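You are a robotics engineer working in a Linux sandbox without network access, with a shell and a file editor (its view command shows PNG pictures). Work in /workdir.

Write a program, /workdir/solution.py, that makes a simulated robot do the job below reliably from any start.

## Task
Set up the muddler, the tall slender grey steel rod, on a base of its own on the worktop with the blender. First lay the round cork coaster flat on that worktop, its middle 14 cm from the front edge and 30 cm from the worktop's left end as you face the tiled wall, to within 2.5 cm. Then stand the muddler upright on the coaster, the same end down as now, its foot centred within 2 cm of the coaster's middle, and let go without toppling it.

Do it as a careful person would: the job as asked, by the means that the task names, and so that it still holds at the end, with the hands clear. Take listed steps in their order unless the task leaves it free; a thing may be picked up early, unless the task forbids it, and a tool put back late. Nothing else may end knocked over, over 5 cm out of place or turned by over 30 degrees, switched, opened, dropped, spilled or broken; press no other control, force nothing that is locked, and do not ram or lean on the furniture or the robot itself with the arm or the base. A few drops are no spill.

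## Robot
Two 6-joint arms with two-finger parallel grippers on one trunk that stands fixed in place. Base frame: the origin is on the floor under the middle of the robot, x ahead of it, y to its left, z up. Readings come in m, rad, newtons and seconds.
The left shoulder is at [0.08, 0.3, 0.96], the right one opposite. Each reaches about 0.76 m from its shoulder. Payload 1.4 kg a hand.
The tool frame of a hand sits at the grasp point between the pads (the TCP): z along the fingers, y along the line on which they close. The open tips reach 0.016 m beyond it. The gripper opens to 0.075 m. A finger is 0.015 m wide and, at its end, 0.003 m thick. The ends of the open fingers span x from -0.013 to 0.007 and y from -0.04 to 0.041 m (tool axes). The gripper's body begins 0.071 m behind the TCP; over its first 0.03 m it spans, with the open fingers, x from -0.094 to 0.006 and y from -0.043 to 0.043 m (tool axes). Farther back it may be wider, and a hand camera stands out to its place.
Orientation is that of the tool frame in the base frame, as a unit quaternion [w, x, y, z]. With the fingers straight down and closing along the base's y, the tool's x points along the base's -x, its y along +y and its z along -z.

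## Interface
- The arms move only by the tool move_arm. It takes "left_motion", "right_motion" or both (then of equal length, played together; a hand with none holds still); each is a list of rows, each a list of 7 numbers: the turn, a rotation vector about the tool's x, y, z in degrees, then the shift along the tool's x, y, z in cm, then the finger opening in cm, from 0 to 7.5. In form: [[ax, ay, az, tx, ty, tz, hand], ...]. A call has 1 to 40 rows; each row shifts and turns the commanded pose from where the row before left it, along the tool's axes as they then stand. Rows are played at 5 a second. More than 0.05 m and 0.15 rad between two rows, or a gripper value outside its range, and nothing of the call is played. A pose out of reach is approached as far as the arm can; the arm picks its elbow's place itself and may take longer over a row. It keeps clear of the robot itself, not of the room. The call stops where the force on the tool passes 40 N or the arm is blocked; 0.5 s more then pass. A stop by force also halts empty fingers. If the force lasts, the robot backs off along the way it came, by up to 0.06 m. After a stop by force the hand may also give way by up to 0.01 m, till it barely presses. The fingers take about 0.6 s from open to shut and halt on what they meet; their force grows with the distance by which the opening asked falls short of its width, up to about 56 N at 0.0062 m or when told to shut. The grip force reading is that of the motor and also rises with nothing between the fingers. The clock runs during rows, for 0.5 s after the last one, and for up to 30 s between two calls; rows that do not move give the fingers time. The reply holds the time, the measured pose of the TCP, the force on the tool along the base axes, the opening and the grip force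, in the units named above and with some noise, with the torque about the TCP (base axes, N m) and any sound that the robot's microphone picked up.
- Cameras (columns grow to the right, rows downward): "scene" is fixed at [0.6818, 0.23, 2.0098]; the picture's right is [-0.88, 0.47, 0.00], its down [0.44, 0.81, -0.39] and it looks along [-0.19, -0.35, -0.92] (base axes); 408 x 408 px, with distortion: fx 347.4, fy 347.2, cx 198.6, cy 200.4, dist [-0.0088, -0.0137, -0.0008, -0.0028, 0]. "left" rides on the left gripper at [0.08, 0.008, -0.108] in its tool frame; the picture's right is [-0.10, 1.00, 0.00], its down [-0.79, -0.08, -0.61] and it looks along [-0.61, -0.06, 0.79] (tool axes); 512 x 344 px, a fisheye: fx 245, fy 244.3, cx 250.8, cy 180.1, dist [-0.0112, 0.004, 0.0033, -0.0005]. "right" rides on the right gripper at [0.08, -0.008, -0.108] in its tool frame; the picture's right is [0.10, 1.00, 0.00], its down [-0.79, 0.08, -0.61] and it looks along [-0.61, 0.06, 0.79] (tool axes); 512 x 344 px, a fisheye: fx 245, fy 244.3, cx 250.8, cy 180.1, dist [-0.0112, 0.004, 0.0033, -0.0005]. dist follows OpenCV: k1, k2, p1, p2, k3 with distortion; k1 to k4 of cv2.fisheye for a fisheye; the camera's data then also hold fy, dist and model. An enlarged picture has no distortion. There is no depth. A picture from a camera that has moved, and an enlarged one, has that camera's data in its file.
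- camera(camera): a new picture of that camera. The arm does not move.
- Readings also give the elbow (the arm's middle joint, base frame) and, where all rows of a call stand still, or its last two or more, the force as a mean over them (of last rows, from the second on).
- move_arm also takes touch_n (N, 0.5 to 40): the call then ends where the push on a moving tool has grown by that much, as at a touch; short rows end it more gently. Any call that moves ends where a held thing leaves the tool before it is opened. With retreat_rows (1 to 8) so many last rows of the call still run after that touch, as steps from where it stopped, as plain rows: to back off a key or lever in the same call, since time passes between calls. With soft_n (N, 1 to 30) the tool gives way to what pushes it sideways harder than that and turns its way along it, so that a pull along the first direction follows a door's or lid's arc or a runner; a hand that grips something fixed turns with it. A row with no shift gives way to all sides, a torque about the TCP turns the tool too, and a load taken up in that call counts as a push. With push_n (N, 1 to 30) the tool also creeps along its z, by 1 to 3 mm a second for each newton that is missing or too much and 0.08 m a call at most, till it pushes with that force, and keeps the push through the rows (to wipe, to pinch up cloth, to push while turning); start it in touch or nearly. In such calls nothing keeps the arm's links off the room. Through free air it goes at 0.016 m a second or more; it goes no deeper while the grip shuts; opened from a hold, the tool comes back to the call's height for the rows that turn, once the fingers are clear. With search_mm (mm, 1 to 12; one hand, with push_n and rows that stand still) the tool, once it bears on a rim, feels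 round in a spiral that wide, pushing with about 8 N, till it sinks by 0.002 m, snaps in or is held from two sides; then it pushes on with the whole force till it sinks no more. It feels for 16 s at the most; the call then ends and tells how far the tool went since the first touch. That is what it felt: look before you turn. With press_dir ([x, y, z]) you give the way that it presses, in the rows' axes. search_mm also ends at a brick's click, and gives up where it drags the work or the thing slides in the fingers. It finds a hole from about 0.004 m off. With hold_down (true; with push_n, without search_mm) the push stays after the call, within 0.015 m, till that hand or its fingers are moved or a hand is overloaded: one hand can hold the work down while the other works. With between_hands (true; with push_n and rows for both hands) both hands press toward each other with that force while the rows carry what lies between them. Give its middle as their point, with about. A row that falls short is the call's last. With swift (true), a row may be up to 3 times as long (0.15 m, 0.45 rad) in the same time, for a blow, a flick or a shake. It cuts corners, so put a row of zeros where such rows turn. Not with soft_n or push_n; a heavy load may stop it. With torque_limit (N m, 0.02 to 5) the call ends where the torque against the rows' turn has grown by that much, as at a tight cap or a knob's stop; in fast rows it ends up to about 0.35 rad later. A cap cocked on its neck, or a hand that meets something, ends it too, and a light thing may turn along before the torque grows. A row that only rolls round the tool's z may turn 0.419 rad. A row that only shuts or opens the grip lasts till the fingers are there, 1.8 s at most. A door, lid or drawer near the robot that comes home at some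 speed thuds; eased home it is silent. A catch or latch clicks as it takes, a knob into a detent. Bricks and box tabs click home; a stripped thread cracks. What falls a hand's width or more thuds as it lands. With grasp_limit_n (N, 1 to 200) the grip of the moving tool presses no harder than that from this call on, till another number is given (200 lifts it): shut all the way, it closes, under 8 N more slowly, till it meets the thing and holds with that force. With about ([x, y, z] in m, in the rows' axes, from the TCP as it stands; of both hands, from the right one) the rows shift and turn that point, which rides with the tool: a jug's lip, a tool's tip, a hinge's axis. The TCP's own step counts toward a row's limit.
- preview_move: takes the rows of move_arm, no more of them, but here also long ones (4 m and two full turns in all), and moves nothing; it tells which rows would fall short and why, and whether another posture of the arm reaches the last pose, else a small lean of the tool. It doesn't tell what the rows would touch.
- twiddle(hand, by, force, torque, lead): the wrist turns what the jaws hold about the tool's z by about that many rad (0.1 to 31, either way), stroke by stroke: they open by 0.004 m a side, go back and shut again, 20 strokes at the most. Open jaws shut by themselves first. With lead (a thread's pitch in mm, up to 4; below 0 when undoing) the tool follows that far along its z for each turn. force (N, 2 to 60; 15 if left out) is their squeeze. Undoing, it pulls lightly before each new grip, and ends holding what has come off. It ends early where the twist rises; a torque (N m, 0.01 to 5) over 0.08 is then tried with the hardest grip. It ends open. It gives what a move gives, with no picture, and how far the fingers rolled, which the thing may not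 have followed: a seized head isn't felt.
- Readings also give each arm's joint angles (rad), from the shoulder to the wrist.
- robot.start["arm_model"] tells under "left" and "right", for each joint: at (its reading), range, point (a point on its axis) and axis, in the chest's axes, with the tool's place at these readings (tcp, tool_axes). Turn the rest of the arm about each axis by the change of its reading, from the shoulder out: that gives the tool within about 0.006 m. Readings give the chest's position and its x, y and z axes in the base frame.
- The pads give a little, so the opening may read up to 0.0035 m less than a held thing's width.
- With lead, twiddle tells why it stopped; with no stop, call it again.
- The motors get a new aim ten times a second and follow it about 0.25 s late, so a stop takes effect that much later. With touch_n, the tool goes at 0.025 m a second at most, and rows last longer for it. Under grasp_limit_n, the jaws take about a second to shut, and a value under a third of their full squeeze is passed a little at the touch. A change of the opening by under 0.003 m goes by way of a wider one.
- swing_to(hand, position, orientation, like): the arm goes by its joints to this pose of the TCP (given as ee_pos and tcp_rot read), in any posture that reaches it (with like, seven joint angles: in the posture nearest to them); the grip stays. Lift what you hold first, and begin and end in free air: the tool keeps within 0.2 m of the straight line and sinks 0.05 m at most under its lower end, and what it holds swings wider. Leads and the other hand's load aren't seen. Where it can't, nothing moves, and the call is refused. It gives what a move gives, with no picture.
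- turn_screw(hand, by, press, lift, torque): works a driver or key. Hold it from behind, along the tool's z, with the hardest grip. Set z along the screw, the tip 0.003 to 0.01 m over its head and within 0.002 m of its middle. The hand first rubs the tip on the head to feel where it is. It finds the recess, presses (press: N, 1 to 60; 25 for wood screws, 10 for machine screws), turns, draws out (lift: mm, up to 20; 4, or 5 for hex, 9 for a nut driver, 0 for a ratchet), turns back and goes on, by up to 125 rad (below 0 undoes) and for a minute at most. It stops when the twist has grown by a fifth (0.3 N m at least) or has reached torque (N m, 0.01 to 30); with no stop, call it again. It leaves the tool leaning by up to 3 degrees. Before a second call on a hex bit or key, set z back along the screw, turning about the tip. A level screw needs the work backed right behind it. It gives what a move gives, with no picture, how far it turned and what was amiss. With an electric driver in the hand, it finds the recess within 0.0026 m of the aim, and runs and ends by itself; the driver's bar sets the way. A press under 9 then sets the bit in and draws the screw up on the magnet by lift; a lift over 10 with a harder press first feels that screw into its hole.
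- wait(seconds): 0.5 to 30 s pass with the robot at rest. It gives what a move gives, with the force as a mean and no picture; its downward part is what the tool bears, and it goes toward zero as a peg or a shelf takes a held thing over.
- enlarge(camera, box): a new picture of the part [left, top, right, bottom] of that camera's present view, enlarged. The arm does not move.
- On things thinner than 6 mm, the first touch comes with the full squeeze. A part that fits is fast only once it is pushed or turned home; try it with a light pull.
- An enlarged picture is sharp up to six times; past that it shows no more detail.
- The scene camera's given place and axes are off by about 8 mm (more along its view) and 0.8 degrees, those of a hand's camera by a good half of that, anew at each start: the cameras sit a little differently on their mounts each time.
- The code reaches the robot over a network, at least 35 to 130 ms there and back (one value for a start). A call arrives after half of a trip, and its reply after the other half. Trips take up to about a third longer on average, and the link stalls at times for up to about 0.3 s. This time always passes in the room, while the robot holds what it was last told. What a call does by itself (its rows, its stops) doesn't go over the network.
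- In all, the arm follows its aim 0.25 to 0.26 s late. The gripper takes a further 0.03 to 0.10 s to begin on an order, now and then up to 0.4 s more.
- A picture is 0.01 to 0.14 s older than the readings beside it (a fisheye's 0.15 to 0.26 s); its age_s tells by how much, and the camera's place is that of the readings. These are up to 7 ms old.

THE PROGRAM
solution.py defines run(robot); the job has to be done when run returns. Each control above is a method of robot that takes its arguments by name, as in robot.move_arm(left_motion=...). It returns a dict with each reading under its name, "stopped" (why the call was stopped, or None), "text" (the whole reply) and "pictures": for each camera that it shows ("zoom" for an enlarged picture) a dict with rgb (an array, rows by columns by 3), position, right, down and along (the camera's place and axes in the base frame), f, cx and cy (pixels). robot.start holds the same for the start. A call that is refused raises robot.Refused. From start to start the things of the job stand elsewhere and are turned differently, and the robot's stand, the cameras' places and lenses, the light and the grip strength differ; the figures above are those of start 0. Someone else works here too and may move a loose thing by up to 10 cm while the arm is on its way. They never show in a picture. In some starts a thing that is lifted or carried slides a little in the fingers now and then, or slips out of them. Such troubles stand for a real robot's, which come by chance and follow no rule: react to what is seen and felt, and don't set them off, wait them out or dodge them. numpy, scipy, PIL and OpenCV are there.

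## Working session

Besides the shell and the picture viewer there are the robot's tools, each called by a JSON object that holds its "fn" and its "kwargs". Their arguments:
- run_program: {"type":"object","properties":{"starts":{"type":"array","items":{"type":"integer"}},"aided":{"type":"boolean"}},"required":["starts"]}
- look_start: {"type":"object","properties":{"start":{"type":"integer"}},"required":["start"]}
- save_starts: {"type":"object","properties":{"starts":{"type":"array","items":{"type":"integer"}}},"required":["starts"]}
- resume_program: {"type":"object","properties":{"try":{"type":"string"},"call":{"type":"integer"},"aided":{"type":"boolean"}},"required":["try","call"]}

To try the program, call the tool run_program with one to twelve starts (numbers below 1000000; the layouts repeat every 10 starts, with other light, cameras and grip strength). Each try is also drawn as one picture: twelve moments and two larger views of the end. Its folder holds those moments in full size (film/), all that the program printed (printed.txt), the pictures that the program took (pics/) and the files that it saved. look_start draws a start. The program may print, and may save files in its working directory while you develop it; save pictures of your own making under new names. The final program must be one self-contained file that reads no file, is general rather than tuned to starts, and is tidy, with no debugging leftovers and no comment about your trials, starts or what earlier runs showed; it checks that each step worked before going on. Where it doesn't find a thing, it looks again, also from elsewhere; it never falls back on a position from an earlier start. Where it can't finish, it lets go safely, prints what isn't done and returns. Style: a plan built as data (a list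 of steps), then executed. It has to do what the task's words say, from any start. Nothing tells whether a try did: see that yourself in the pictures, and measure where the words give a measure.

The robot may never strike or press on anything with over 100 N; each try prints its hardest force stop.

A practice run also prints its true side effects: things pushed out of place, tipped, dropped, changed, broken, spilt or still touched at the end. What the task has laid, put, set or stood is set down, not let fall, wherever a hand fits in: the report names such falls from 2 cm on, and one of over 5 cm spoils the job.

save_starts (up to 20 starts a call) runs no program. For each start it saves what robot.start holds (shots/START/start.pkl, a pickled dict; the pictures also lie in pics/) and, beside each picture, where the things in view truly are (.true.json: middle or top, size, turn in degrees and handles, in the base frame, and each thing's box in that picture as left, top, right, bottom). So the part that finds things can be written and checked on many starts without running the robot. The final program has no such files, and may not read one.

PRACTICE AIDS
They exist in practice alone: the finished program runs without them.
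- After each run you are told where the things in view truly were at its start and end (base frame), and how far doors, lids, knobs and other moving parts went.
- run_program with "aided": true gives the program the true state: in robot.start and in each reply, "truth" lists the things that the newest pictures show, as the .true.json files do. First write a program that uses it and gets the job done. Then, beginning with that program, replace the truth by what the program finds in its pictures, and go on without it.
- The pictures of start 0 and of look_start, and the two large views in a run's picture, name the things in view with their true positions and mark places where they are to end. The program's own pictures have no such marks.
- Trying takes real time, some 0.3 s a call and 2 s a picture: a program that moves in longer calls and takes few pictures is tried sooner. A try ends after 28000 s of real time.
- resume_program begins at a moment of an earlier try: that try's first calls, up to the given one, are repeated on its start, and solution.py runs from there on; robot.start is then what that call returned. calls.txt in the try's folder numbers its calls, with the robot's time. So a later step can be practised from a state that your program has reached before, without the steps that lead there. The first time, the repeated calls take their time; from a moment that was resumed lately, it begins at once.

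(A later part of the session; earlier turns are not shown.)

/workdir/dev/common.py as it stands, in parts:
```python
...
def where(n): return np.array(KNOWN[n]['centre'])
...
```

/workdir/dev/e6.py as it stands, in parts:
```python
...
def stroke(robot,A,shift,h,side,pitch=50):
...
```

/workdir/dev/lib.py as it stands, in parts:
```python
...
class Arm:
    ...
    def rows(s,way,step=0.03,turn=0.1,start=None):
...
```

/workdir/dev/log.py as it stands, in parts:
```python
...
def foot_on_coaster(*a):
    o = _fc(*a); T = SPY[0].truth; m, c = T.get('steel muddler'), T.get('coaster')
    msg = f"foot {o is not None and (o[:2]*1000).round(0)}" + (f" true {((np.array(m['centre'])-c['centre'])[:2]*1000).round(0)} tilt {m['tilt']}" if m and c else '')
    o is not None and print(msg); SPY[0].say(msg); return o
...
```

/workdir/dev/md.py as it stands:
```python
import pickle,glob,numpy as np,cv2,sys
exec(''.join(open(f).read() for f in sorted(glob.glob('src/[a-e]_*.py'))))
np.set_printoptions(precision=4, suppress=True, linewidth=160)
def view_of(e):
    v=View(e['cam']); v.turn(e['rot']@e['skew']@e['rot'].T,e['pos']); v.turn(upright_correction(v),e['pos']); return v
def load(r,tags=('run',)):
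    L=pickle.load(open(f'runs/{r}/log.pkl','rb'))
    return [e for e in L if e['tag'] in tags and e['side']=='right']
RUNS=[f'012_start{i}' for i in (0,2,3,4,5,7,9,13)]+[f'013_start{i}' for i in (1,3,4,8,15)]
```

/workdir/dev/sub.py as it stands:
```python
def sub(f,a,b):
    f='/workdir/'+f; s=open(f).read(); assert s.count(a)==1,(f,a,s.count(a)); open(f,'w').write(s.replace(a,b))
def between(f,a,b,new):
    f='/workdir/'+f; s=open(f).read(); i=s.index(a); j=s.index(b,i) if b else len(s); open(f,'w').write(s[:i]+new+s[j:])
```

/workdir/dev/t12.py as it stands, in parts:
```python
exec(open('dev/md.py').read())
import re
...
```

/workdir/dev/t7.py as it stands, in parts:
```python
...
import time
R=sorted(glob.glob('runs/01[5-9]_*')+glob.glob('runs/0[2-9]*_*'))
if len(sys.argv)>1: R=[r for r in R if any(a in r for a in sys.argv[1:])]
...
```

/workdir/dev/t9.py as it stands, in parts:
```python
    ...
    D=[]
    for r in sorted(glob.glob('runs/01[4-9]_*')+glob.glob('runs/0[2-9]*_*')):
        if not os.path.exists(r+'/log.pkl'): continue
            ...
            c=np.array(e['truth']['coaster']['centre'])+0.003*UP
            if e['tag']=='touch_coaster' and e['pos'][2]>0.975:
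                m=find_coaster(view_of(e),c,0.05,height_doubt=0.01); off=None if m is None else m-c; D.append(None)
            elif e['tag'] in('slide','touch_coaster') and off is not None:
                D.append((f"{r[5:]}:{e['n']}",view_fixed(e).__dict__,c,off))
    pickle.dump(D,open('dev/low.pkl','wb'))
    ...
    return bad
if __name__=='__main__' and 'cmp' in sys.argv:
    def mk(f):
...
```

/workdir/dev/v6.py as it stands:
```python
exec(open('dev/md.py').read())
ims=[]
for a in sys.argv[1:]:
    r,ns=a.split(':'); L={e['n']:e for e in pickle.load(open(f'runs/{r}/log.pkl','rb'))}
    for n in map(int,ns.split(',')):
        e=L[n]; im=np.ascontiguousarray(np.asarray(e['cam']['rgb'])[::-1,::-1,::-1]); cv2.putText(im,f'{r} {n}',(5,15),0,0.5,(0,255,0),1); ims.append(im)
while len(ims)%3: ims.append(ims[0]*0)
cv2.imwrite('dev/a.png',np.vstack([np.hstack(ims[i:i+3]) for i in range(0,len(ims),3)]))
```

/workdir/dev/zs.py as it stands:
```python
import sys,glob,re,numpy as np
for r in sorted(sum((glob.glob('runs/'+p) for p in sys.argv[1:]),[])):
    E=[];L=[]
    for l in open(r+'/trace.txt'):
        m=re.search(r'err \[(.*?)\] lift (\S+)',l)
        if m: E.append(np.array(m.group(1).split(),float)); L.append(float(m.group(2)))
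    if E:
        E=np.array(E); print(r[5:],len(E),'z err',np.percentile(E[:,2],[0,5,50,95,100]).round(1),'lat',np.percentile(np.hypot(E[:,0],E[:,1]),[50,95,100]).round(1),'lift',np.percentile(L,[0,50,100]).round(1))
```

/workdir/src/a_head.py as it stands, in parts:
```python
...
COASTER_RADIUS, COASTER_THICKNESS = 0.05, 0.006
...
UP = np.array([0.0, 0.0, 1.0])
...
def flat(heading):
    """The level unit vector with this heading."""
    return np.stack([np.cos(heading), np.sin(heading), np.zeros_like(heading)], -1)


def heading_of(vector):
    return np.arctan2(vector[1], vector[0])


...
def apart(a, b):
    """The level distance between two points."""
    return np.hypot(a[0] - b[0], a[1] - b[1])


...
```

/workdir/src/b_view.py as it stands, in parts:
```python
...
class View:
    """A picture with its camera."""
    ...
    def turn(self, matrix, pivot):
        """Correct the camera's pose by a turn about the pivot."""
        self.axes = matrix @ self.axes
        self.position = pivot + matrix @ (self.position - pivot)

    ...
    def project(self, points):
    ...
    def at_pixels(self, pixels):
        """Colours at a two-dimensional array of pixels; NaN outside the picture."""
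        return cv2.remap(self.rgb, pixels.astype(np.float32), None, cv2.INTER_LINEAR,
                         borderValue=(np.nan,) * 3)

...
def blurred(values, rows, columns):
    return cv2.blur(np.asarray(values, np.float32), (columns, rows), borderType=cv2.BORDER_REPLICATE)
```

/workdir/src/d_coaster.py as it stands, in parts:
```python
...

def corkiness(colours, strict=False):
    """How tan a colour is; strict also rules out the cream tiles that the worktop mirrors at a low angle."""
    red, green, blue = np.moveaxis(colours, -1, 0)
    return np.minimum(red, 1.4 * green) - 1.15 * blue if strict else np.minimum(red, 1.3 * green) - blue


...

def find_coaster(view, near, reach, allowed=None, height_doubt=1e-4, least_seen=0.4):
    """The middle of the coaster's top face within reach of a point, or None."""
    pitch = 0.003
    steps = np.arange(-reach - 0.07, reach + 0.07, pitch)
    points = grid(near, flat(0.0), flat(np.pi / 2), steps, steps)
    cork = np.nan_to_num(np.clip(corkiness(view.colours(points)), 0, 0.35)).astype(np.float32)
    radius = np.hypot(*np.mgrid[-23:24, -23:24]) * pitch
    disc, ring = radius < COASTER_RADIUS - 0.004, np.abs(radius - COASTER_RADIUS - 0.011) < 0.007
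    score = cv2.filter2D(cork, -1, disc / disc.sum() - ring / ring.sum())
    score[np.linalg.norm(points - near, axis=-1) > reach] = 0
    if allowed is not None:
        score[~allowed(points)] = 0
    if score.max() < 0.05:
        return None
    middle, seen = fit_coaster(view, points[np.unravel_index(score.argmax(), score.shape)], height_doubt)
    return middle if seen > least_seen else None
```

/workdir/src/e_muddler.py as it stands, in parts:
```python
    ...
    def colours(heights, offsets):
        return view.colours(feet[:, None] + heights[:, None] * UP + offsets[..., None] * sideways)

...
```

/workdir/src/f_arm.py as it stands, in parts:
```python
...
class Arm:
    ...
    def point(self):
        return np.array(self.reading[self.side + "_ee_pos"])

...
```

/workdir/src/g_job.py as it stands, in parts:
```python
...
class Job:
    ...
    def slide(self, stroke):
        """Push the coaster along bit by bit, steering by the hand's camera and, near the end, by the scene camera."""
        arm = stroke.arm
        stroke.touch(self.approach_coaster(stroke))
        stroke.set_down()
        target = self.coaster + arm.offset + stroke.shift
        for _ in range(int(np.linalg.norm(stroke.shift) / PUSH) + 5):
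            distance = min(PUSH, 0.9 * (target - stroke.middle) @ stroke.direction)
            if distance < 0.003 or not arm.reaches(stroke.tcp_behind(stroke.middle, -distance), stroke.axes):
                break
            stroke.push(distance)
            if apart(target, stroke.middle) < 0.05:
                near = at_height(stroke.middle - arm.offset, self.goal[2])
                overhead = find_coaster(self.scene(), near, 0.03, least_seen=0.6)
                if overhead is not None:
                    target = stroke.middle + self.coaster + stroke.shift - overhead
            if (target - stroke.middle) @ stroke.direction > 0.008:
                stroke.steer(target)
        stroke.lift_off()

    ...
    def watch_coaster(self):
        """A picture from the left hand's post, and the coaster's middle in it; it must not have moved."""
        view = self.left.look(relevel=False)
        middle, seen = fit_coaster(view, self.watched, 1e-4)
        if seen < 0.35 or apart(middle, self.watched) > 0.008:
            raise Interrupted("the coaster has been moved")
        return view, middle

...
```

```bash
cd /workdir && python dev/zs.py '020_*'; grep -v " err \| lag " runs/020_start43/trace.txt | sed -e 's/  */ /g' -e 's/ M .*//' | grep -A1 "PICTURE left\|PICTURE right right over" | grep -v "^--" | paste - - | cut -c1-170 | sed -e 's/PICTURE left //' | head -70
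```

```text
020_start22 46 z err [-1.8 -1.5 -0.3  1.6  2.4] lat [1.2 2.2 4.7] lift [-3.  -1.7  0. ]
020_start25 45 z err [-2.2 -1.9 -0.4  1.1  1.8] lat [0.7 2.8 6.5] lift [-2.7 -2.1  0. ]
020_start26 52 z err [-1.7 -1.2 -0.4  1.1  2. ] lat [1.7 4.9 5.1] lift [-2.4 -1.3  0. ]
020_start27 63 z err [-2.2 -1.9 -0.7  2.2  2.8] lat [1.3 4.9 7.9] lift [-2.1 -0.9  1.9]
020_start43 107 z err [-3.2 -2.3 -1.2  0.8  5. ] lat [ 1.5  4.2 19.1] lift [-1.   0.4  5. ]
020_start57 30 z err [-2.  -1.5 -0.4  1.   2.2] lat [1.9 3.  3.4] lift [-2.2 -1.4  0. ]
4 left ready_arms [0. 0. 0.] | C [0.377, 0.234]	6 PICTURE right right ready_arms [0. 0. 0.] | C [0.377, 0.234]
11 left overlook_coaster [-3.7 -0.2 -1.5] | C [0.377, 0.234]	 fit [0.3552 0.2363 0.9282] seen 0.85 [-22. 2. 12.]
16 left approach_coaster [-3.2 0.1 -0.6] | C [0.377, 0.234]	 fit [0.3564 0.2268 0.9233] seen 0.81 [-21. -7. 7.]
30 left touch [-3.1 -2.1 -0.5] | C [0.377, 0.234]	 fit [0.3564 0.2284 0.9217] seen 0.65 [-21. -6. 6.]
42 left push [-3.1 -2.1 -0.5] | C [0.377, 0.234]	 fit [0.3622 0.2246 0.9222] seen 0.68 [-15. -9. 6.]
52 left push [-3.1 -2.1 -0.5] | C [0.388, 0.221]	 fit [0.3844 0.2117 0.9204] seen 0.57 [-4. -9. 4.]
62 left push [-3.1 -2.1 -0.5] | C [0.399, 0.199]	 fit [0.3853 0.1926 0.9216] seen 0.64 [-14. -6. 6.]
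70 left push [-3.1 -2.1 -0.5] | C [0.407, 0.184]	 fit [0.3953 0.1755 0.9204] seen 0.69 [-12. -9. 4.]
78 left push [-3.1 -2.1 -0.5] | C [0.416, 0.166]	 fit [0.402 0.157 0.9206] seen 0.62 [-14. -9. 5.]
86 left push [-3.1 -2.1 -0.5] | C [0.424, 0.148]	 fit [0.4087 0.1399 0.9207] seen 0.68 [-15. -8. 5.]
94 left push [-3.1 -2.1 -0.5] | C [0.433, 0.128]	 fit [0.4194 0.1207 0.92 ] seen 0.60 [-14. -7. 4.]
103 left push [-3.1 -2.1 -0.5] | C [0.44, 0.11]	 fit [0.4042 0.0957 0.9264] seen 0.46 [-36. -14. 10.]
110 left overlook_coaster [-3.1 -2.1 -0.5] | C [0.441, 0.109]	 fit [0.4186 0.1172 0.9302] seen 0.75 [-22. 8. 14.]
115 left approach_coaster [-3.5 0.5 -0.3] | C [0.441, 0.109]	 fit [0.4204 0.1055 0.9234] seen 0.86 [-21. -4. 7.]
129 left touch [-3.3 -2.4 0.2] | C [0.441, 0.109]	 fit [0.4253 0.1064 0.9202] seen 0.79 [-16. -3. 4.]
142 left push [-3.3 -2.4 0.2] | C [0.445, 0.094]	 fit [0.4222 0.089 0.9236] seen 0.58 [-23. -5. 8.]
151 left push [-3.3 -2.4 0.2] | C [0.452, 0.08]	 fit [0.4301 0.0714 0.9224] seen 0.64 [-22. -9. 6.]
159 left push [-3.3 -2.4 0.2] | C [0.461, 0.06]	 fit [0.446 0.0532 0.9203] seen 0.67 [-15. -7. 4.]
170 left push [-3.3 -2.4 0.2] | C [0.466, 0.035]	 fit [0.457 0.0309 0.9206] seen 0.65 [-9. -4. 5.]
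179 left push [-3.3 -2.4 0.2] | C [0.464, 0.015]	 fit [0.4495 0.0114 0.9209] seen 0.56 [-14. -4. 5.]
189 left push [-3.3 -2.4 0.2] | C [0.464, -0.006]	 fit [ 0.4439 -0.0092 0.9215] seen 0.78 [-20. -3. 5.]
199 left push [-3.3 -2.4 0.2] | C [0.467, -0.014]	 fit [ 0.453 -0.0194 0.9208] seen 0.56 [-14. -5. 5.]
216 PICTURE right right overlook_coaster [ 0.2 -1.6 1.8] | C [0.467, -0.014]	 fit [ 0.4691 -0.0225 0.9124] seen 0.94 [ 2. -8. -4.]
221 left overlook_coaster [-3.3 -2.4 0.2] | C [0.467, -0.014]	 fit [ 0.4457 -0.0006 0.9303] seen 0.35 [-21. 13. 14.]
228 left ready_arms [-3.8 0.7 -0.2] | C [0.467, -0.014]	230 PICTURE right right ready_arms [ 1. -0.8 2.7] | C [0.467, -0.014]
244 PICTURE right right overlook_coaster [-0.1 -1.6 1.8] | C [0.467, -0.014]	 fit [ 0.4698 -0.0231 0.9131] seen 0.96 [ 3. -9. -3.]
249 left overlook_coaster [-2.9 -0.1 -1.5] | C [0.467, -0.014]	 fit [0.4453 0.0009 0.9312] seen 0.57 [-22. 15. 15.]
267 left watch_coaster [-3.8 0.7 -0.3] | C [0.467, -0.014]	 fit [0.4454 0.0011 0.9312] seen 0.56 [-22. 15. 15.]
277 left watch_coaster [-3.8 0.7 -0.3] | C [0.467, -0.014]	 fit [0.443 0.0005 0.9312] seen 0.31 [-24. 14. 15.]
303 left ready_arms [-3.8 0.7 -0.3] | C [0.467, -0.014]	305 PICTURE right right ready_arms [ 0.6 -0.6 1.9] | C [0.467, -0.014]
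319 PICTURE right right overlook_coaster [-0.1 -1.8 1.8] | C [0.467, -0.014]	 fit [ 0.4693 -0.0211 0.9119] seen 0.92 [ 2. -7. -4.]
324 left overlook_coaster [-4.3 0.3 -2.2] | C [0.467, -0.014]	 fit [ 0.4474 -0.0012 0.9294] seen 0.69 [-20. 13. 13.]
342 left watch_coaster [-3.6 0.9 -0.2] | C [0.467, -0.014]	 fit [ 0.4468 -0.0007 0.9294] seen 0.74 [-20. 13. 13.]
351 left watch_coaster [-3.6 0.9 -0.2] | C [0.467, -0.014]	 fit [ 0.4458 -0.0017 0.9294] seen 0.57 [-21. 12. 13.]
367 left watch_coaster [-3.6 0.9 -0.2] | C [0.467, -0.014]	 fit [ 0.4466 -0.0017 0.9294] seen 0.54 [-20. 12. 13.]
382 left watch_coaster [-3.6 0.9 -0.2] | C [0.468, -0.014]	 fit [ 0.4469 -0.0004 0.9294] seen 0.50 [-21. 14. 13.]
388 left watch_coaster [-3.6 0.9 -0.2] | C [0.468, -0.014]	 fit [0.4471 0.0004 0.9294] seen 0.67 [-21. 14. 13.]
391 PICTURE right right overlook_coaster [ 0.4 -0.5 1.9] | C [0.468, -0.014]	 fit [ 0.4686 -0.023 0.9123] seen 0.81 [ 1. -9. -4.]
```

```bash
cd /workdir && python dev/v6.py 020_start43:221,277,103 && python - <<'EOF'
import cv2,numpy as np,pickle
L={e['n']:e for e in pickle.load(open('/workdir/runs/020_start43/log.pkl','rb'))}
a=cv2.imread('/workdir/dev/a.png'); rows=[a]
for f in (lambda r,g,b:np.minimum(r,1.3*g)-b, lambda r,g,b:np.minimum(r,1.4*g)-1.15*b):
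    x=f(*(a[...,::-1].astype(float)/255).transpose(2,0,1)); rows.append(cv2.cvtColor(np.uint8(np.clip(x*600,0,255)),cv2.COLOR_GRAY2BGR))
cv2.imwrite('/workdir/dev/a.png',np.vstack([r[60:300] for r in rows]))
EOF
```

```text
(no output)
```

View /workdir/dev/a.png

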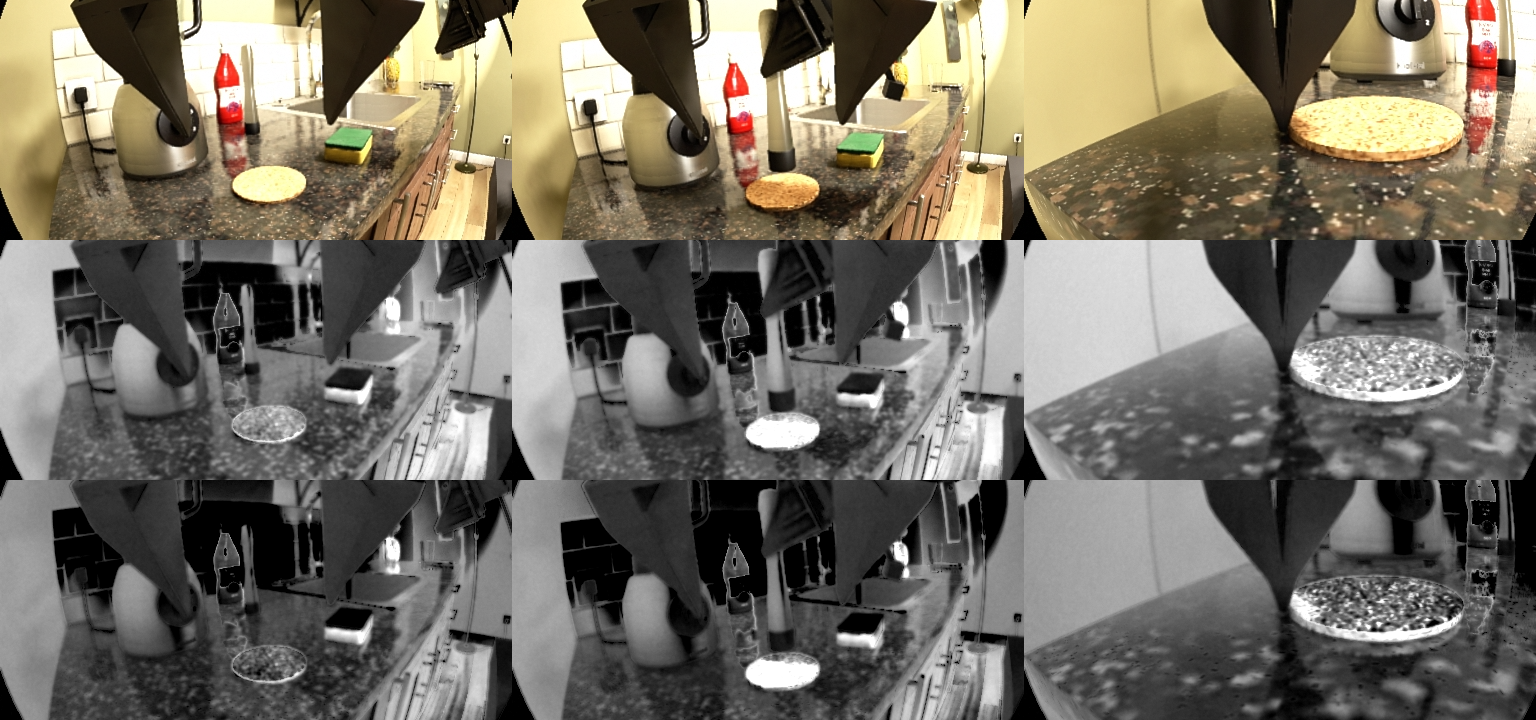

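```bash
cd /workdir && cat > dev/t13.py <<'EOF'
exec(open('dev/md.py').read())
import time,os
def view_fixed(e):
    v=View(e['cam']); v.turn(e['rot']@e['skew']@e['rot'].T,e['pos']); return v
def pack(v):
    d=dict(v.__dict__); d['rgb']=np.uint8(np.round(d['rgb']*255)); return d
def unpack(d):
    v=View.__new__(View); v.__dict__=dict(d); v.rgb=d['rgb'].astype(np.float32)/255; return v
import re
if 'fresh' in sys.argv:
    D=[]
    for r in sorted(glob.glob('runs/01[5-9]_*')+glob.glob('runs/0[2-9]*_*')):
        if not os.path.exists(r+'/log.pkl'): continue
        L=pickle.load(open(r+'/log.pkl','rb')); T=open(r+'/trace.txt').read().split('\n'); F={}
        for a,b in zip(T,T[1:]):
            if 'PICTURE' in a and b.startswith('   fit'): F[int(a.split()[0])]=np.array(b[b.index('[')+1:b.index(']')].split(),float)
        group=[]
        def flush():
            if group:
                off=np.median([g[4]-g[3] for g in group],axis=0)
                for g in group: D.append((g[0],g[1],g[2],g[3]+off))
                group.clear()
        for e in L:
            if e['n'] not in F or 'coaster' not in e['truth']: continue
            c=np.array(e['truth']['coaster']['centre'])+0.003*UP; tag=f"{r[5:]}:{e['n']}"
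            if e['side']=='scene':
                if e['tag'] not in('slide',) and np.linalg.norm(F[e['n']]-c)<0.04 and e['n']%2: D.append(('scene',tag,pack(View(e['cam'])),F[e['n']]))
            elif e['tag'] in('slide','push','touch') or e['tag']=='touch_coaster' and e['pos'][2]<0.975:
                if np.linalg.norm(F[e['n']]-c)<0.045: group.append(('low',tag,pack(view_fixed(e)),c,F[e['n']]))
            else:
                flush()
                if np.linalg.norm(F[e['n']]-c)<0.045: D.append(('watch' if 'watch' in e['tag'] else 'high',tag,pack(view_fixed(e) if 'watch' in e['tag'] else view_of(e)),F[e['n']]))
        flush()
    pickle.dump(D,open('dev/fits.pkl','wb'))
D=pickle.load(open('dev/fits.pkl','rb'))
def trial(name,fit,show=0,kinds=('scene','high','watch','low')):
    for kind,doubt,noise in (('scene',1e-4,0.002),('high',0.01,0.004),('watch',1e-4,0.001),('low',0.002,0.005)):
        if kind not in kinds: continue
        rng=np.random.default_rng(0); S=[]; bad=[]
        for k,tag,vd,ref in D:
            if k!=kind: continue
            m,seen=fit(unpack(vd),ref+np.append(rng.normal(0,noise,2),rng.normal(0,min(doubt/2,0.003))),doubt); e=apart(m,ref); S.append((e*1000,abs(m[2]-ref[2])*1000,seen))
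            if e>0.01 or seen<0.5: bad.append(f"{tag} e{e*1000:.0f} s{seen:.2f}")
        S=np.array(S); print(f'{name:8} {kind:5}',len(S),'xy',np.percentile(S[:,0],[50,90,98,100]).round(1),'z',np.percentile(S[:,1],[50,98]).round(1),'seen',np.percentile(S[:,2],[0,2,10,50]).round(2),'bad',len(bad),'; '.join(bad[:show]))
if __name__=='__main__' and 'fresh' in sys.argv: trial('now',fit_coaster,4)
EOF
python dev/t13.py fresh; cat > dev/t14.py <<'EOF'
exec(open('dev/t13.py').read())
def plain(c):
    r,g,b=np.moveaxis(c,-1,0); return np.minimum(r,1.3*g)-b
def make(mode,reg=1e-3,thr=0.25):
  def fit(view, guess, height_doubt):
    angles = np.linspace(0, 2 * np.pi, 72, endpoint=False)
    outward = flat(angles)
    middle = np.array(guess, float)
    for reach in (0.016, 0.009, 0.005):
        facing = outward @ (view.position - middle) > COASTER_RADIUS
        rim = COASTER_RADIUS * outward - np.outer(facing, UP) * COASTER_THICKNESS / 2
        pixels = view.project(middle + rim)
        along = np.roll(pixels, -1, 0) - np.roll(pixels, 1, 0)
        along /= np.linalg.norm(along, axis=1, keepdims=True)
        normal = along[:, ::-1] * [1, -1]
        normal *= np.sign(((pixels - view.project(middle)) * normal).sum(1, keepdims=True))
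        per_metre = view.focal[0] / np.linalg.norm(middle - view.position)
        offsets = np.linspace(-1, 1, 41) * max(3.0, reach * per_metre)
        across = pixels[:, None] + offsets[:, None] * normal[:, None]
        C=np.mean([view.at_pixels(across + side * along[:, None]) for side in (-1, 0, 1)], axis=0)
        def ring(s):
            c=view.colours(middle+np.array(s)[:,None,None]*rim).reshape(-1,3); return c[~np.isnan(c[:,0])]
        if mode in('lda','lda4'):
            feat=(lambda c:c) if mode=='lda' else (lambda c:np.concatenate([c,plain(c)[...,None]],-1))
            k=reach/COASTER_RADIUS
            I,O=ring((0.3,0.5,0.65,1-k*0.8)),ring((1+k,1.15+k,1.3+k))
            I=I[I[:,0]>0.4*np.percentile(I[:,0],60)]
            I,O=feat(I),feat(O)
            w=np.linalg.solve(np.cov(I.T)+np.cov(O.T)+reg*np.eye(I.shape[1]),I.mean(0)-O.mean(0))
            lo,hi=np.median(O@w),np.median(I@w); cork=(feat(C)@w-lo)/(hi-lo)
        else:
            cork=mode(C)/np.median(mode(ring((0.5,0.7))))
        cork = blurred(np.nan_to_num(np.clip(cork, 0, 0.9), nan=0.5), 1, 5)
        drop = cork[:, :-8] - cork[:, 8:]
        clear = drop.max(1) > thr
        edge = pixels + offsets[4:-4][drop.argmax(1)][:, None] * normal
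        weight = clear * np.where(facing, 0.4, 1.0)
        def misses(point): return ((view.project(point + rim) - edge) * normal).sum(1)
        def residuals(point): return np.append(weight * misses(point), (point[2] - guess[2]) / height_doubt)
        middle = least_squares(residuals, middle, loss="soft_l1", f_scale=0.7, x_scale=0.01).x
    return middle, np.mean(clear & (np.abs(misses(middle)) < max(1.0, 0.002 * per_metre)))
  return fit
def restored(k,t,a):
    def f(c):
        r,g,b=np.moveaxis(c,-1,0); return np.minimum(r,1.4*g)-k*b+a*np.maximum(0,g-t)
    return f
if 'a' in sys.argv:
    trial('plain',make(plain),3); trial('lda',make('lda'),3); trial('lda4',make('lda4'),3); trial('rest',make(restored(1.15,0.7,1.2)),3)
EOF
python dev/t14.py a
```

```text
now      scene 70 xy [0.  0.1 0.1 0.1] z [0.  0.1] seen [0.61 0.75 0.89 1.  ] bad 0 
now      high  198 xy [ 0.3  3.5  6.8 13.1] z [0.2 3.6] seen [0.32 0.53 0.68 0.92] bad 6 015_start5:204 e13 s0.75; 016_start23:151 e12 s0.47; 016_start23:199 e4 s0.49; 016_start25:185 e10 s0.71
now      watch 123 xy [0.2 0.7 1.1 1.2] z [0.  0.1] seen [0.29 0.46 0.54 0.68] bad 4 016_start23:169 e1 s0.46; 017_start37:135 e0 s0.46; 017_start49:203 e0 s0.47; 020_start43:277 e0 s0.29
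now      low   497 xy [ 1.4  4.7  8.6 25.8] z [0.4 2.8] seen [0.5  0.61 0.7  0.82] bad 8 016_start23:126 e18 s0.72; 016_start28:51 e22 s0.68; 017_start27:465 e13 s0.67; 017_start27:668 e13 s0.92
plain    scene 70 xy [0.  0.1 0.1 0.1] z [0.  0.1] seen [0.61 0.75 0.89 1.  ] bad 0 
plain    high  198 xy [ 0.4  5.2  6.8 11.8] z [0.2 3.4] seen [0.51 0.62 0.74 0.94] bad 1 015_start5:204 e12 s0.75
plain    watch 123 xy [0.3 1.2 2.  2.5] z [0.  0.1] seen [0.46 0.51 0.56 0.68] bad 2 017_start48:179 e2 s0.47; 019_start28:166 e1 s0.46
plain    low   497 xy [ 1.7  5.1  9.3 26.6] z [0.4 3. ] seen [0.35 0.54 0.68 0.79] bad 12 016_start23:122 e10 s0.47; 016_start23:126 e17 s0.44; 016_start27:73 e1 s0.47
lda      scene 70 xy [0.5 0.7 1.  1.1] z [0.  0.1] seen [0.79 0.79 1.   1.  ] bad 0 
lda      high  198 xy [ 1.3  9.  13.5 17.4] z [0.8 6.9] seen [0.81 0.83 0.88 0.99] bad 11 015_start5:204 e12 s0.83; 017_start28:118 e12 s1.00; 017_start28:300 e10 s1.00
lda      watch 123 xy [0.8 1.8 2.6 2.8] z [0.  0.1] seen [0.44 0.49 0.6  0.75] bad 3 019_start27:330 e2 s0.49; 019_start28:166 e0 s0.44; 020_start27:240 e3 s0.47
lda      low   497 xy [ 2.2  5.7  9.9 15.3] z [0.6 3.1] seen [0.51 0.68 0.76 0.83] bad 10 016_start23:126 e13 s0.74; 016_start28:51 e14 s0.51; 017_start27:465 e13 s0.69
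lda4     scene 70 xy [0.4 0.7 0.8 0.9] z [0.  0.1] seen [0.79 0.8  1.   1.  ] bad 0 
lda4     high  198 xy [ 1.1  7.9 13.3 17.4] z [0.6 6.4] seen [0.81 0.83 0.88 0.99] bad 8 015_start5:204 e12 s0.83; 017_start27:594 e10 s0.99; 017_start28:118 e11 s1.00
lda4     watch 123 xy [0.5 1.2 2.  2.2] z [0.  0.1] seen [0.46 0.55 0.64 0.78] bad 1 019_start28:166 e1 s0.46
lda4     low   497 xy [ 2.2  5.9  9.4 15.2] z [0.5 2.9] seen [0.44 0.68 0.75 0.83] bad 10 016_start22:213 e14 s0.62; 016_start23:126 e14 s0.74; 016_start28:51 e7 s0.44
rest     scene 70 xy [1.2 2.3 4.5 4.9] z [0.  0.1] seen [0.25 0.28 0.54 0.72] bad 4 016_start23:33 e4 s0.25; 016_start23:37 e3 s0.26; 016_start23:147 e1 s0.38
rest     high  198 xy [ 1.4 12.  20.2 22.8] z [ 0.9 11. ] seen [0.44 0.49 0.69 0.92] bad 30 015_start5:204 e10 s0.74; 016_start23:151 e4 s0.49; 016_start23:199 e4 s0.49
rest     watch 123 xy [0.6 3.4 5.1 6.2] z [0.  0.1] seen [0.33 0.38 0.44 0.65] bad 21 016_start28:254 e3 s0.47; 016_start28:266 e3 s0.43; 016_start28:280 e3 s0.38
rest     low   497 xy [ 1.8  5.5 12.5 25.8] z [0.5 3.4] seen [0.53 0.65 0.71 0.82] bad 14 016_start23:126 e17 s0.75; 017_start27:465 e13 s0.67; 017_start27:668 e13 s0.92
```

```bash
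cd /workdir && cat > dev/t15.py <<'EOF'
exec(open('dev/t14.py').read())
TR={}
def truth(tag):
    r,n=tag.split(':')
    if r not in TR: TR[r]={e['n']:(np.array(e['truth']['coaster']['centre'])+0.003*UP,e['tag']) for e in pickle.load(open(f'runs/{r}/log.pkl','rb')) if 'coaster' in e['truth']}
    return TR[r][int(n)]
for name,fit in (('now',fit_coaster),('plain',make(plain)),('lda4',make('lda4')),('lda4r',make('lda4',3e-3)),('lda4s',make('lda4',3e-4))):
    R=[];SP=[]; last=None; lows=[]; Z=[]
    def flush():
        if last is not None and len(lows)>=3:
            L=np.array(lows); d=last[0]-np.median(L[:4],axis=0); R.append((d@last[1],d[2])); SP.extend(np.linalg.norm(np.diff(L[:,:2],axis=0),axis=1)); Z.extend(np.abs(np.diff(L[:,2])))
    for k,tag,vd,ref in D:
        if k in('scene','watch'): continue
        c,t=truth(tag); v=unpack(vd)
        if k=='high':
            flush(); lows=[]; last=None
            if t in('touch_coaster','approach_coaster'): last=(fit(v,ref,0.01)[0]-c,flat(heading_of(c-v.position)))
        else: lows.append(fit(v,ref+[0.003,-0.002,0],0.002)[0]-c)
    R=np.array(R)*1000; print(name,len(R),'range,z mean',R.mean(0).round(1),'sd',R.std(0).round(1),'low step xy',np.percentile(np.array(SP)*1000,[50,90,98]).round(1),'z',np.percentile(np.array(Z)*1000,[50,90,98]).round(1))
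EOF
python dev/t15.py
```

```text
now 61 range,z mean [-1.9  0.7] sd [2.4 1.4] low step xy [ 1.1  4.5 10.2] z [0.4 1.3 2.3]
plain 61 range,z mean [-1.8  0.2] sd [2.7 1.3] low step xy [ 1.2  5.7 15.2] z [0.4 1.5 3.9]
lda4 61 range,z mean [-2.   0.2] sd [2.6 1.2] low step xy [1.1 5.1 9.9] z [0.3 1.4 2.4]
lda4r 61 range,z mean [-2.   0.1] sd [2.7 1.3] low step xy [1.2 5.  9.8] z [0.3 1.4 2.5]
lda4s 61 range,z mean [-2.   0.2] sd [2.6 1.2] low step xy [ 1.1  4.9 10.2] z [0.3 1.4 2.4]
```

```bash
cd /workdir && python - <<'EOF'
exec(open('dev/sub.py').read())
between('src/d_coaster.py','def corkiness(','def find_coaster(','''def corkiness(colours):
    """How tan a colour is, allowing for cork that is so brightly lit that it pales."""
    red, green, blue = np.moveaxis(colours, -1, 0)
    return np.minimum(red, 1.3 * green) - blue + 1.2 * np.maximum(0, np.minimum(red, 1.1 * green) - 0.88)


def cork_share(colours, on_cork, around):
    """Rate colours from 0 to 1 by the mix that best tells the samples on the cork from those around it, or None."""
    def features(values):
        return np.concatenate([values, corkiness(values)[..., None]], -1)

    on_cork, around = (features(samples[~np.isnan(samples[..., 0])]) for samples in (on_cork, around))
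    if min(len(on_cork), len(around)) < 50:
        return None
    on_cork = on_cork[on_cork[:, 0] >= 0.4 * np.percentile(on_cork[:, 0], 60)]
    contrast = on_cork.mean(0) - around.mean(0)
    mix = np.linalg.solve(np.cov(on_cork.T) + np.cov(around.T) + 1e-3 * np.eye(4), contrast)
    low, high = np.median(around @ mix), np.median(on_cork @ mix)
    if contrast[3] < 0.04 or high - low < 1:
        return None
    return (features(colours) @ mix - low) / (high - low)


def fit_coaster(view, guess, height_doubt):
    """Fit the rim near the guess. Gives the middle of the top face and the share of the rim that was seen."""
    outward = flat(np.linspace(0, 2 * np.pi, 72, endpoint=False))
    middle = np.array(guess, float)
    for reach in (0.016, 0.009, 0.005):
        facing = outward @ (view.position - middle) > COASTER_RADIUS
        rim = COASTER_RADIUS * outward - np.outer(facing, UP) * COASTER_THICKNESS / 2
        pixels = view.project(middle + rim)
        along = np.roll(pixels, -1, 0) - np.roll(pixels, 1, 0)
        along /= np.linalg.norm(along, axis=1, keepdims=True)
        normal = along[:, ::-1] * [1, -1]
        normal *= np.sign(((pixels - view.project(middle)) * normal).sum(1, keepdims=True))
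        per_metre = view.focal[0] / np.linalg.norm(middle - view.position)
        offsets = np.linspace(-1, 1, 41) * max(3.0, reach * per_metre)
        across = pixels[:, None] + offsets[:, None] * normal[:, None]
        slack = reach / COASTER_RADIUS
        rings = (0.3, 0.5, 0.65, 1 - 0.8 * slack), (1 + slack, 1.15 + slack, 1.3 + slack)
        cork = cork_share(np.mean([view.at_pixels(across + side * along[:, None]) for side in (-1, 0, 1)], axis=0),
                          *(view.colours(middle + np.multiply.outer(sizes, rim)) for sizes in rings))
        if cork is None:
            return middle, 0.0
        cork = blurred(np.nan_to_num(np.clip(cork, 0, 0.9), nan=0.5), 1, 5)
        drop = cork[:, :-8] - cork[:, 8:]
        clear = drop.max(1) > 0.25
        edge = pixels + offsets[4:-4][drop.argmax(1)][:, None] * normal
        weight = clear * np.where(facing, 0.4, 1.0)

        def misses(point):
            return ((view.project(point + rim) - edge) * normal).sum(1)

        def residuals(point):
            return np.append(weight * misses(point), (point[2] - guess[2]) / height_doubt)

        middle = least_squares(residuals, middle, loss="soft_l1", f_scale=0.7, x_scale=0.01).x
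    return middle, np.mean(clear & (np.abs(misses(middle)) < max(1.0, 0.002 * per_metre)))


''')
sub('src/d_coaster.py',', height_doubt=1e-4, least_seen=0.4)',', height_doubt=1e-4)')
sub('src/d_coaster.py','seen > least_seen','seen > 0.55')
sub('src/g_job.py','near, 0.03, least_seen=0.6)','near, 0.03)')
sub('src/g_job.py','target = self.coaster + arm.offset + stroke.shift','target = stroke.middle + stroke.shift')
EOF
cat > dev/t16.py <<'EOF'
exec(open('dev/t13.py').read())
trial('new',fit_coaster,4)
rng=np.random.default_rng(1)
for kind,doubt in (('scene',1e-4),('high',0.01),('watch',1e-4),('low',0.002)):
    for dist in (0.015,0.03,0.06,0.1):
        S=[];n=0;ok=0
        for k,tag,vd,ref in D[::2]:
            if k!=kind: continue
            g=ref+dist*flat(rng.uniform(0,6.28)); m,seen=fit_coaster(unpack(vd),g,doubt); n+=1
            if apart(m,ref)>0.012: S.append((seen,apart(m,g)))
            else: ok+=1
        S=np.array(S).reshape(-1,2); print(kind,dist,n,'converged',ok,'wrong with seen>.35:',(S[:,0]>0.35).sum(),'and within 8mm',((S[:,0]>0.35)&(S[:,1]<0.008)).sum(),'>.55:',(S[:,0]>0.55).sum())
miss=[tag for k,tag,vd,ref in D if k=='high' and (lambda m:m is None or apart(m,ref)>0.02)(find_coaster(unpack(vd),ref+[0.015,-0.01,-0.008],0.07,height_doubt=0.01))]; print('high misses',miss)
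EOF
python dev/t16.py; python dev/t1.py
```

```text
new      scene 70 xy [0.5 0.7 0.9 0.9] z [0.  0.1] seen [0.79 0.8  1.   1.  ] bad 0 
new      high  198 xy [ 1.1  8.  14.6 18.2] z [0.6 8.6] seen [0.81 0.83 0.87 0.99] bad 14 015_start5:204 e12 s0.83; 016_start28:154 e11 s0.92; 016_start28:236 e13 s0.83; 017_start27:594 e10 s0.99
new      watch 123 xy [0.6 2.1 3.3 4.3] z [0.  0.1] seen [0.38 0.46 0.57 0.78] bad 5 017_start37:135 e3 s0.46; 019_start28:140 e3 s0.47; 019_start28:166 e1 s0.38; 019_start28:181 e2 s0.46
new      low   497 xy [ 2.2  6.  10.6 15.2] z [0.6 3.2] seen [0.51 0.68 0.74 0.83] bad 12 016_start22:213 e14 s0.62; 016_start23:126 e14 s0.74; 016_start28:51 e11 s0.51; 017_start27:465 e13 s0.71
scene 0.015 25 converged 25 wrong with seen>.35: 0 and within 8mm 0 >.55: 0
scene 0.03 25 converged 25 wrong with seen>.35: 0 and within 8mm 0 >.55: 0
scene 0.06 25 converged 0 wrong with seen>.35: 0 and within 8mm 0 >.55: 0
scene 0.1 25 converged 0 wrong with seen>.35: 0 and within 8mm 0 >.55: 0
high 0.015 109 converged 104 wrong with seen>.35: 5 and within 8mm 1 >.55: 5
high 0.03 109 converged 96 wrong with seen>.35: 8 and within 8mm 0 >.55: 5
high 0.06 109 converged 0 wrong with seen>.35: 0 and within 8mm 0 >.55: 0
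high 0.1 109 converged 0 wrong with seen>.35: 0 and within 8mm 0 >.55: 0
watch 0.015 61 converged 61 wrong with seen>.35: 0 and within 8mm 0 >.55: 0
watch 0.03 61 converged 47 wrong with seen>.35: 0 and within 8mm 0 >.55: 0
watch 0.06 61 converged 0 wrong with seen>.35: 0 and within 8mm 0 >.55: 0
watch 0.1 61 converged 0 wrong with seen>.35: 0 and within 8mm 0 >.55: 0
low 0.015 249 converged 244 wrong with seen>.35: 5 and within 8mm 2 >.55: 5
low 0.03 249 converged 223 wrong with seen>.35: 18 and within 8mm 0 >.55: 14
low 0.06 249 converged 0 wrong with seen>.35: 0 and within 8mm 0 >.55: 0
low 0.1 249 converged 0 wrong with seen>.35: 0 and within 8mm 0 >.55: 0
high misses []
3 rel [-1.7  5.3] abs [ 8.6 -9. ] yaw 0.4 [18.3 61.9] 0.3s
29 rel [-4.6 -2.8] abs [-16.5  22. ] yaw -0.0 [-1.6 -0.4] 0.4s
48 rel [2.  5.7] abs [7.  8.3] yaw -0.0 [27.4 -0.4] 0.4s
53 no coaster
[-0.8  2.2] [1.5 1.6] [4.6 5.7]
```

```bash
cd /workdir && python - <<'EOF'
exec(open('dev/sub.py').read())
sub('src/g_job.py','if seen < 0.35 or apart(middle, self.watched) > 0.008:','if seen < 0.25 or apart(middle, self.watched) > 0.008:')
EOF
cat > dev/t17.py <<'EOF'
exec(open('dev/t13.py').read())
TR={}
def entry(tag):
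    r,n=tag.split(':')
    if r not in TR: TR.clear(); TR[r]={e['n']:e for e in pickle.load(open(f'runs/{r}/log.pkl','rb'))}
    return TR[r][int(n)]
E={'left':[],'right':[]}; 
for k,tag,vd,ref in D:
    if k not in('watch','high'): continue
    e=entry(tag); T=e['truth']
    if e['tag'] not in('watch_coaster','overlook_coaster') or 'steel muddler' not in T: continue
    v=unpack(vd); m,seen=fit_coaster(v,ref,0.01); o=foot_on_coaster(v,m); M=T['steel muddler']; d=(np.array(M['centre'])-T['coaster']['centre'])*[1,1,0]
    standing=np.linalg.norm(d)<0.04 and M['centre'][2]<1.02
    if standing!=(o is not None): print(tag,e['side'],e['tag'],'found',o,'true',d.round(3),M['centre'][2],M['tilt'])
    elif standing and M['tilt']<1:
        a=flat(heading_of(m-v.position)); E[e['side']].append([(o-d)@a,(o-d)@np.cross(UP,a)])
for s in E: X=np.array(E[s])*1000; print(s,len(X),X.mean(0).round(1),X.std(0).round(1),np.abs(X).max(0).round(1))
EOF
python dev/t17.py
```

```text
015_start5:151 left watch_coaster found [0.0214 0.0051 0.    ] true [ 0.01  -0.001  0.   ] 1.02 6
015_start5:168 left watch_coaster found [-0.001  0.002  0.   ] true [-0.011 -0.003  0.   ] 1.02 5
016_start23:181 left watch_coaster found [ 0.0155 -0.0173  0.    ] true [-0.004 -0.003  0.   ] 1.029 1
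016_start25:214 left watch_coaster found [ 0.0157 -0.009   0.    ] true [ 0.002 -0.005  0.   ] 1.023 2
017_start37:135 left watch_coaster found [ 0.0307 -0.003   0.    ] true [0.009 0.004 0.   ] 1.028 4
017_start37:146 left watch_coaster found [0.0214 0.0091 0.    ] true [0.01  0.005 0.   ] 1.02 5
017_start37:161 left watch_coaster found [-0.0019 -0.0037  0.    ] true [-0.013 -0.005  0.   ] 1.02 5
020_start22:151 left watch_coaster found [ 0.0291 -0.009   0.    ] true [0.007 0.006 0.   ] 1.032 1
left 30 [2.9 1. ] [1.4 0.8] [6.2 3. ]
right 23 [4.3 0.3] [1.2 0.5] [6.5 1.3]
```

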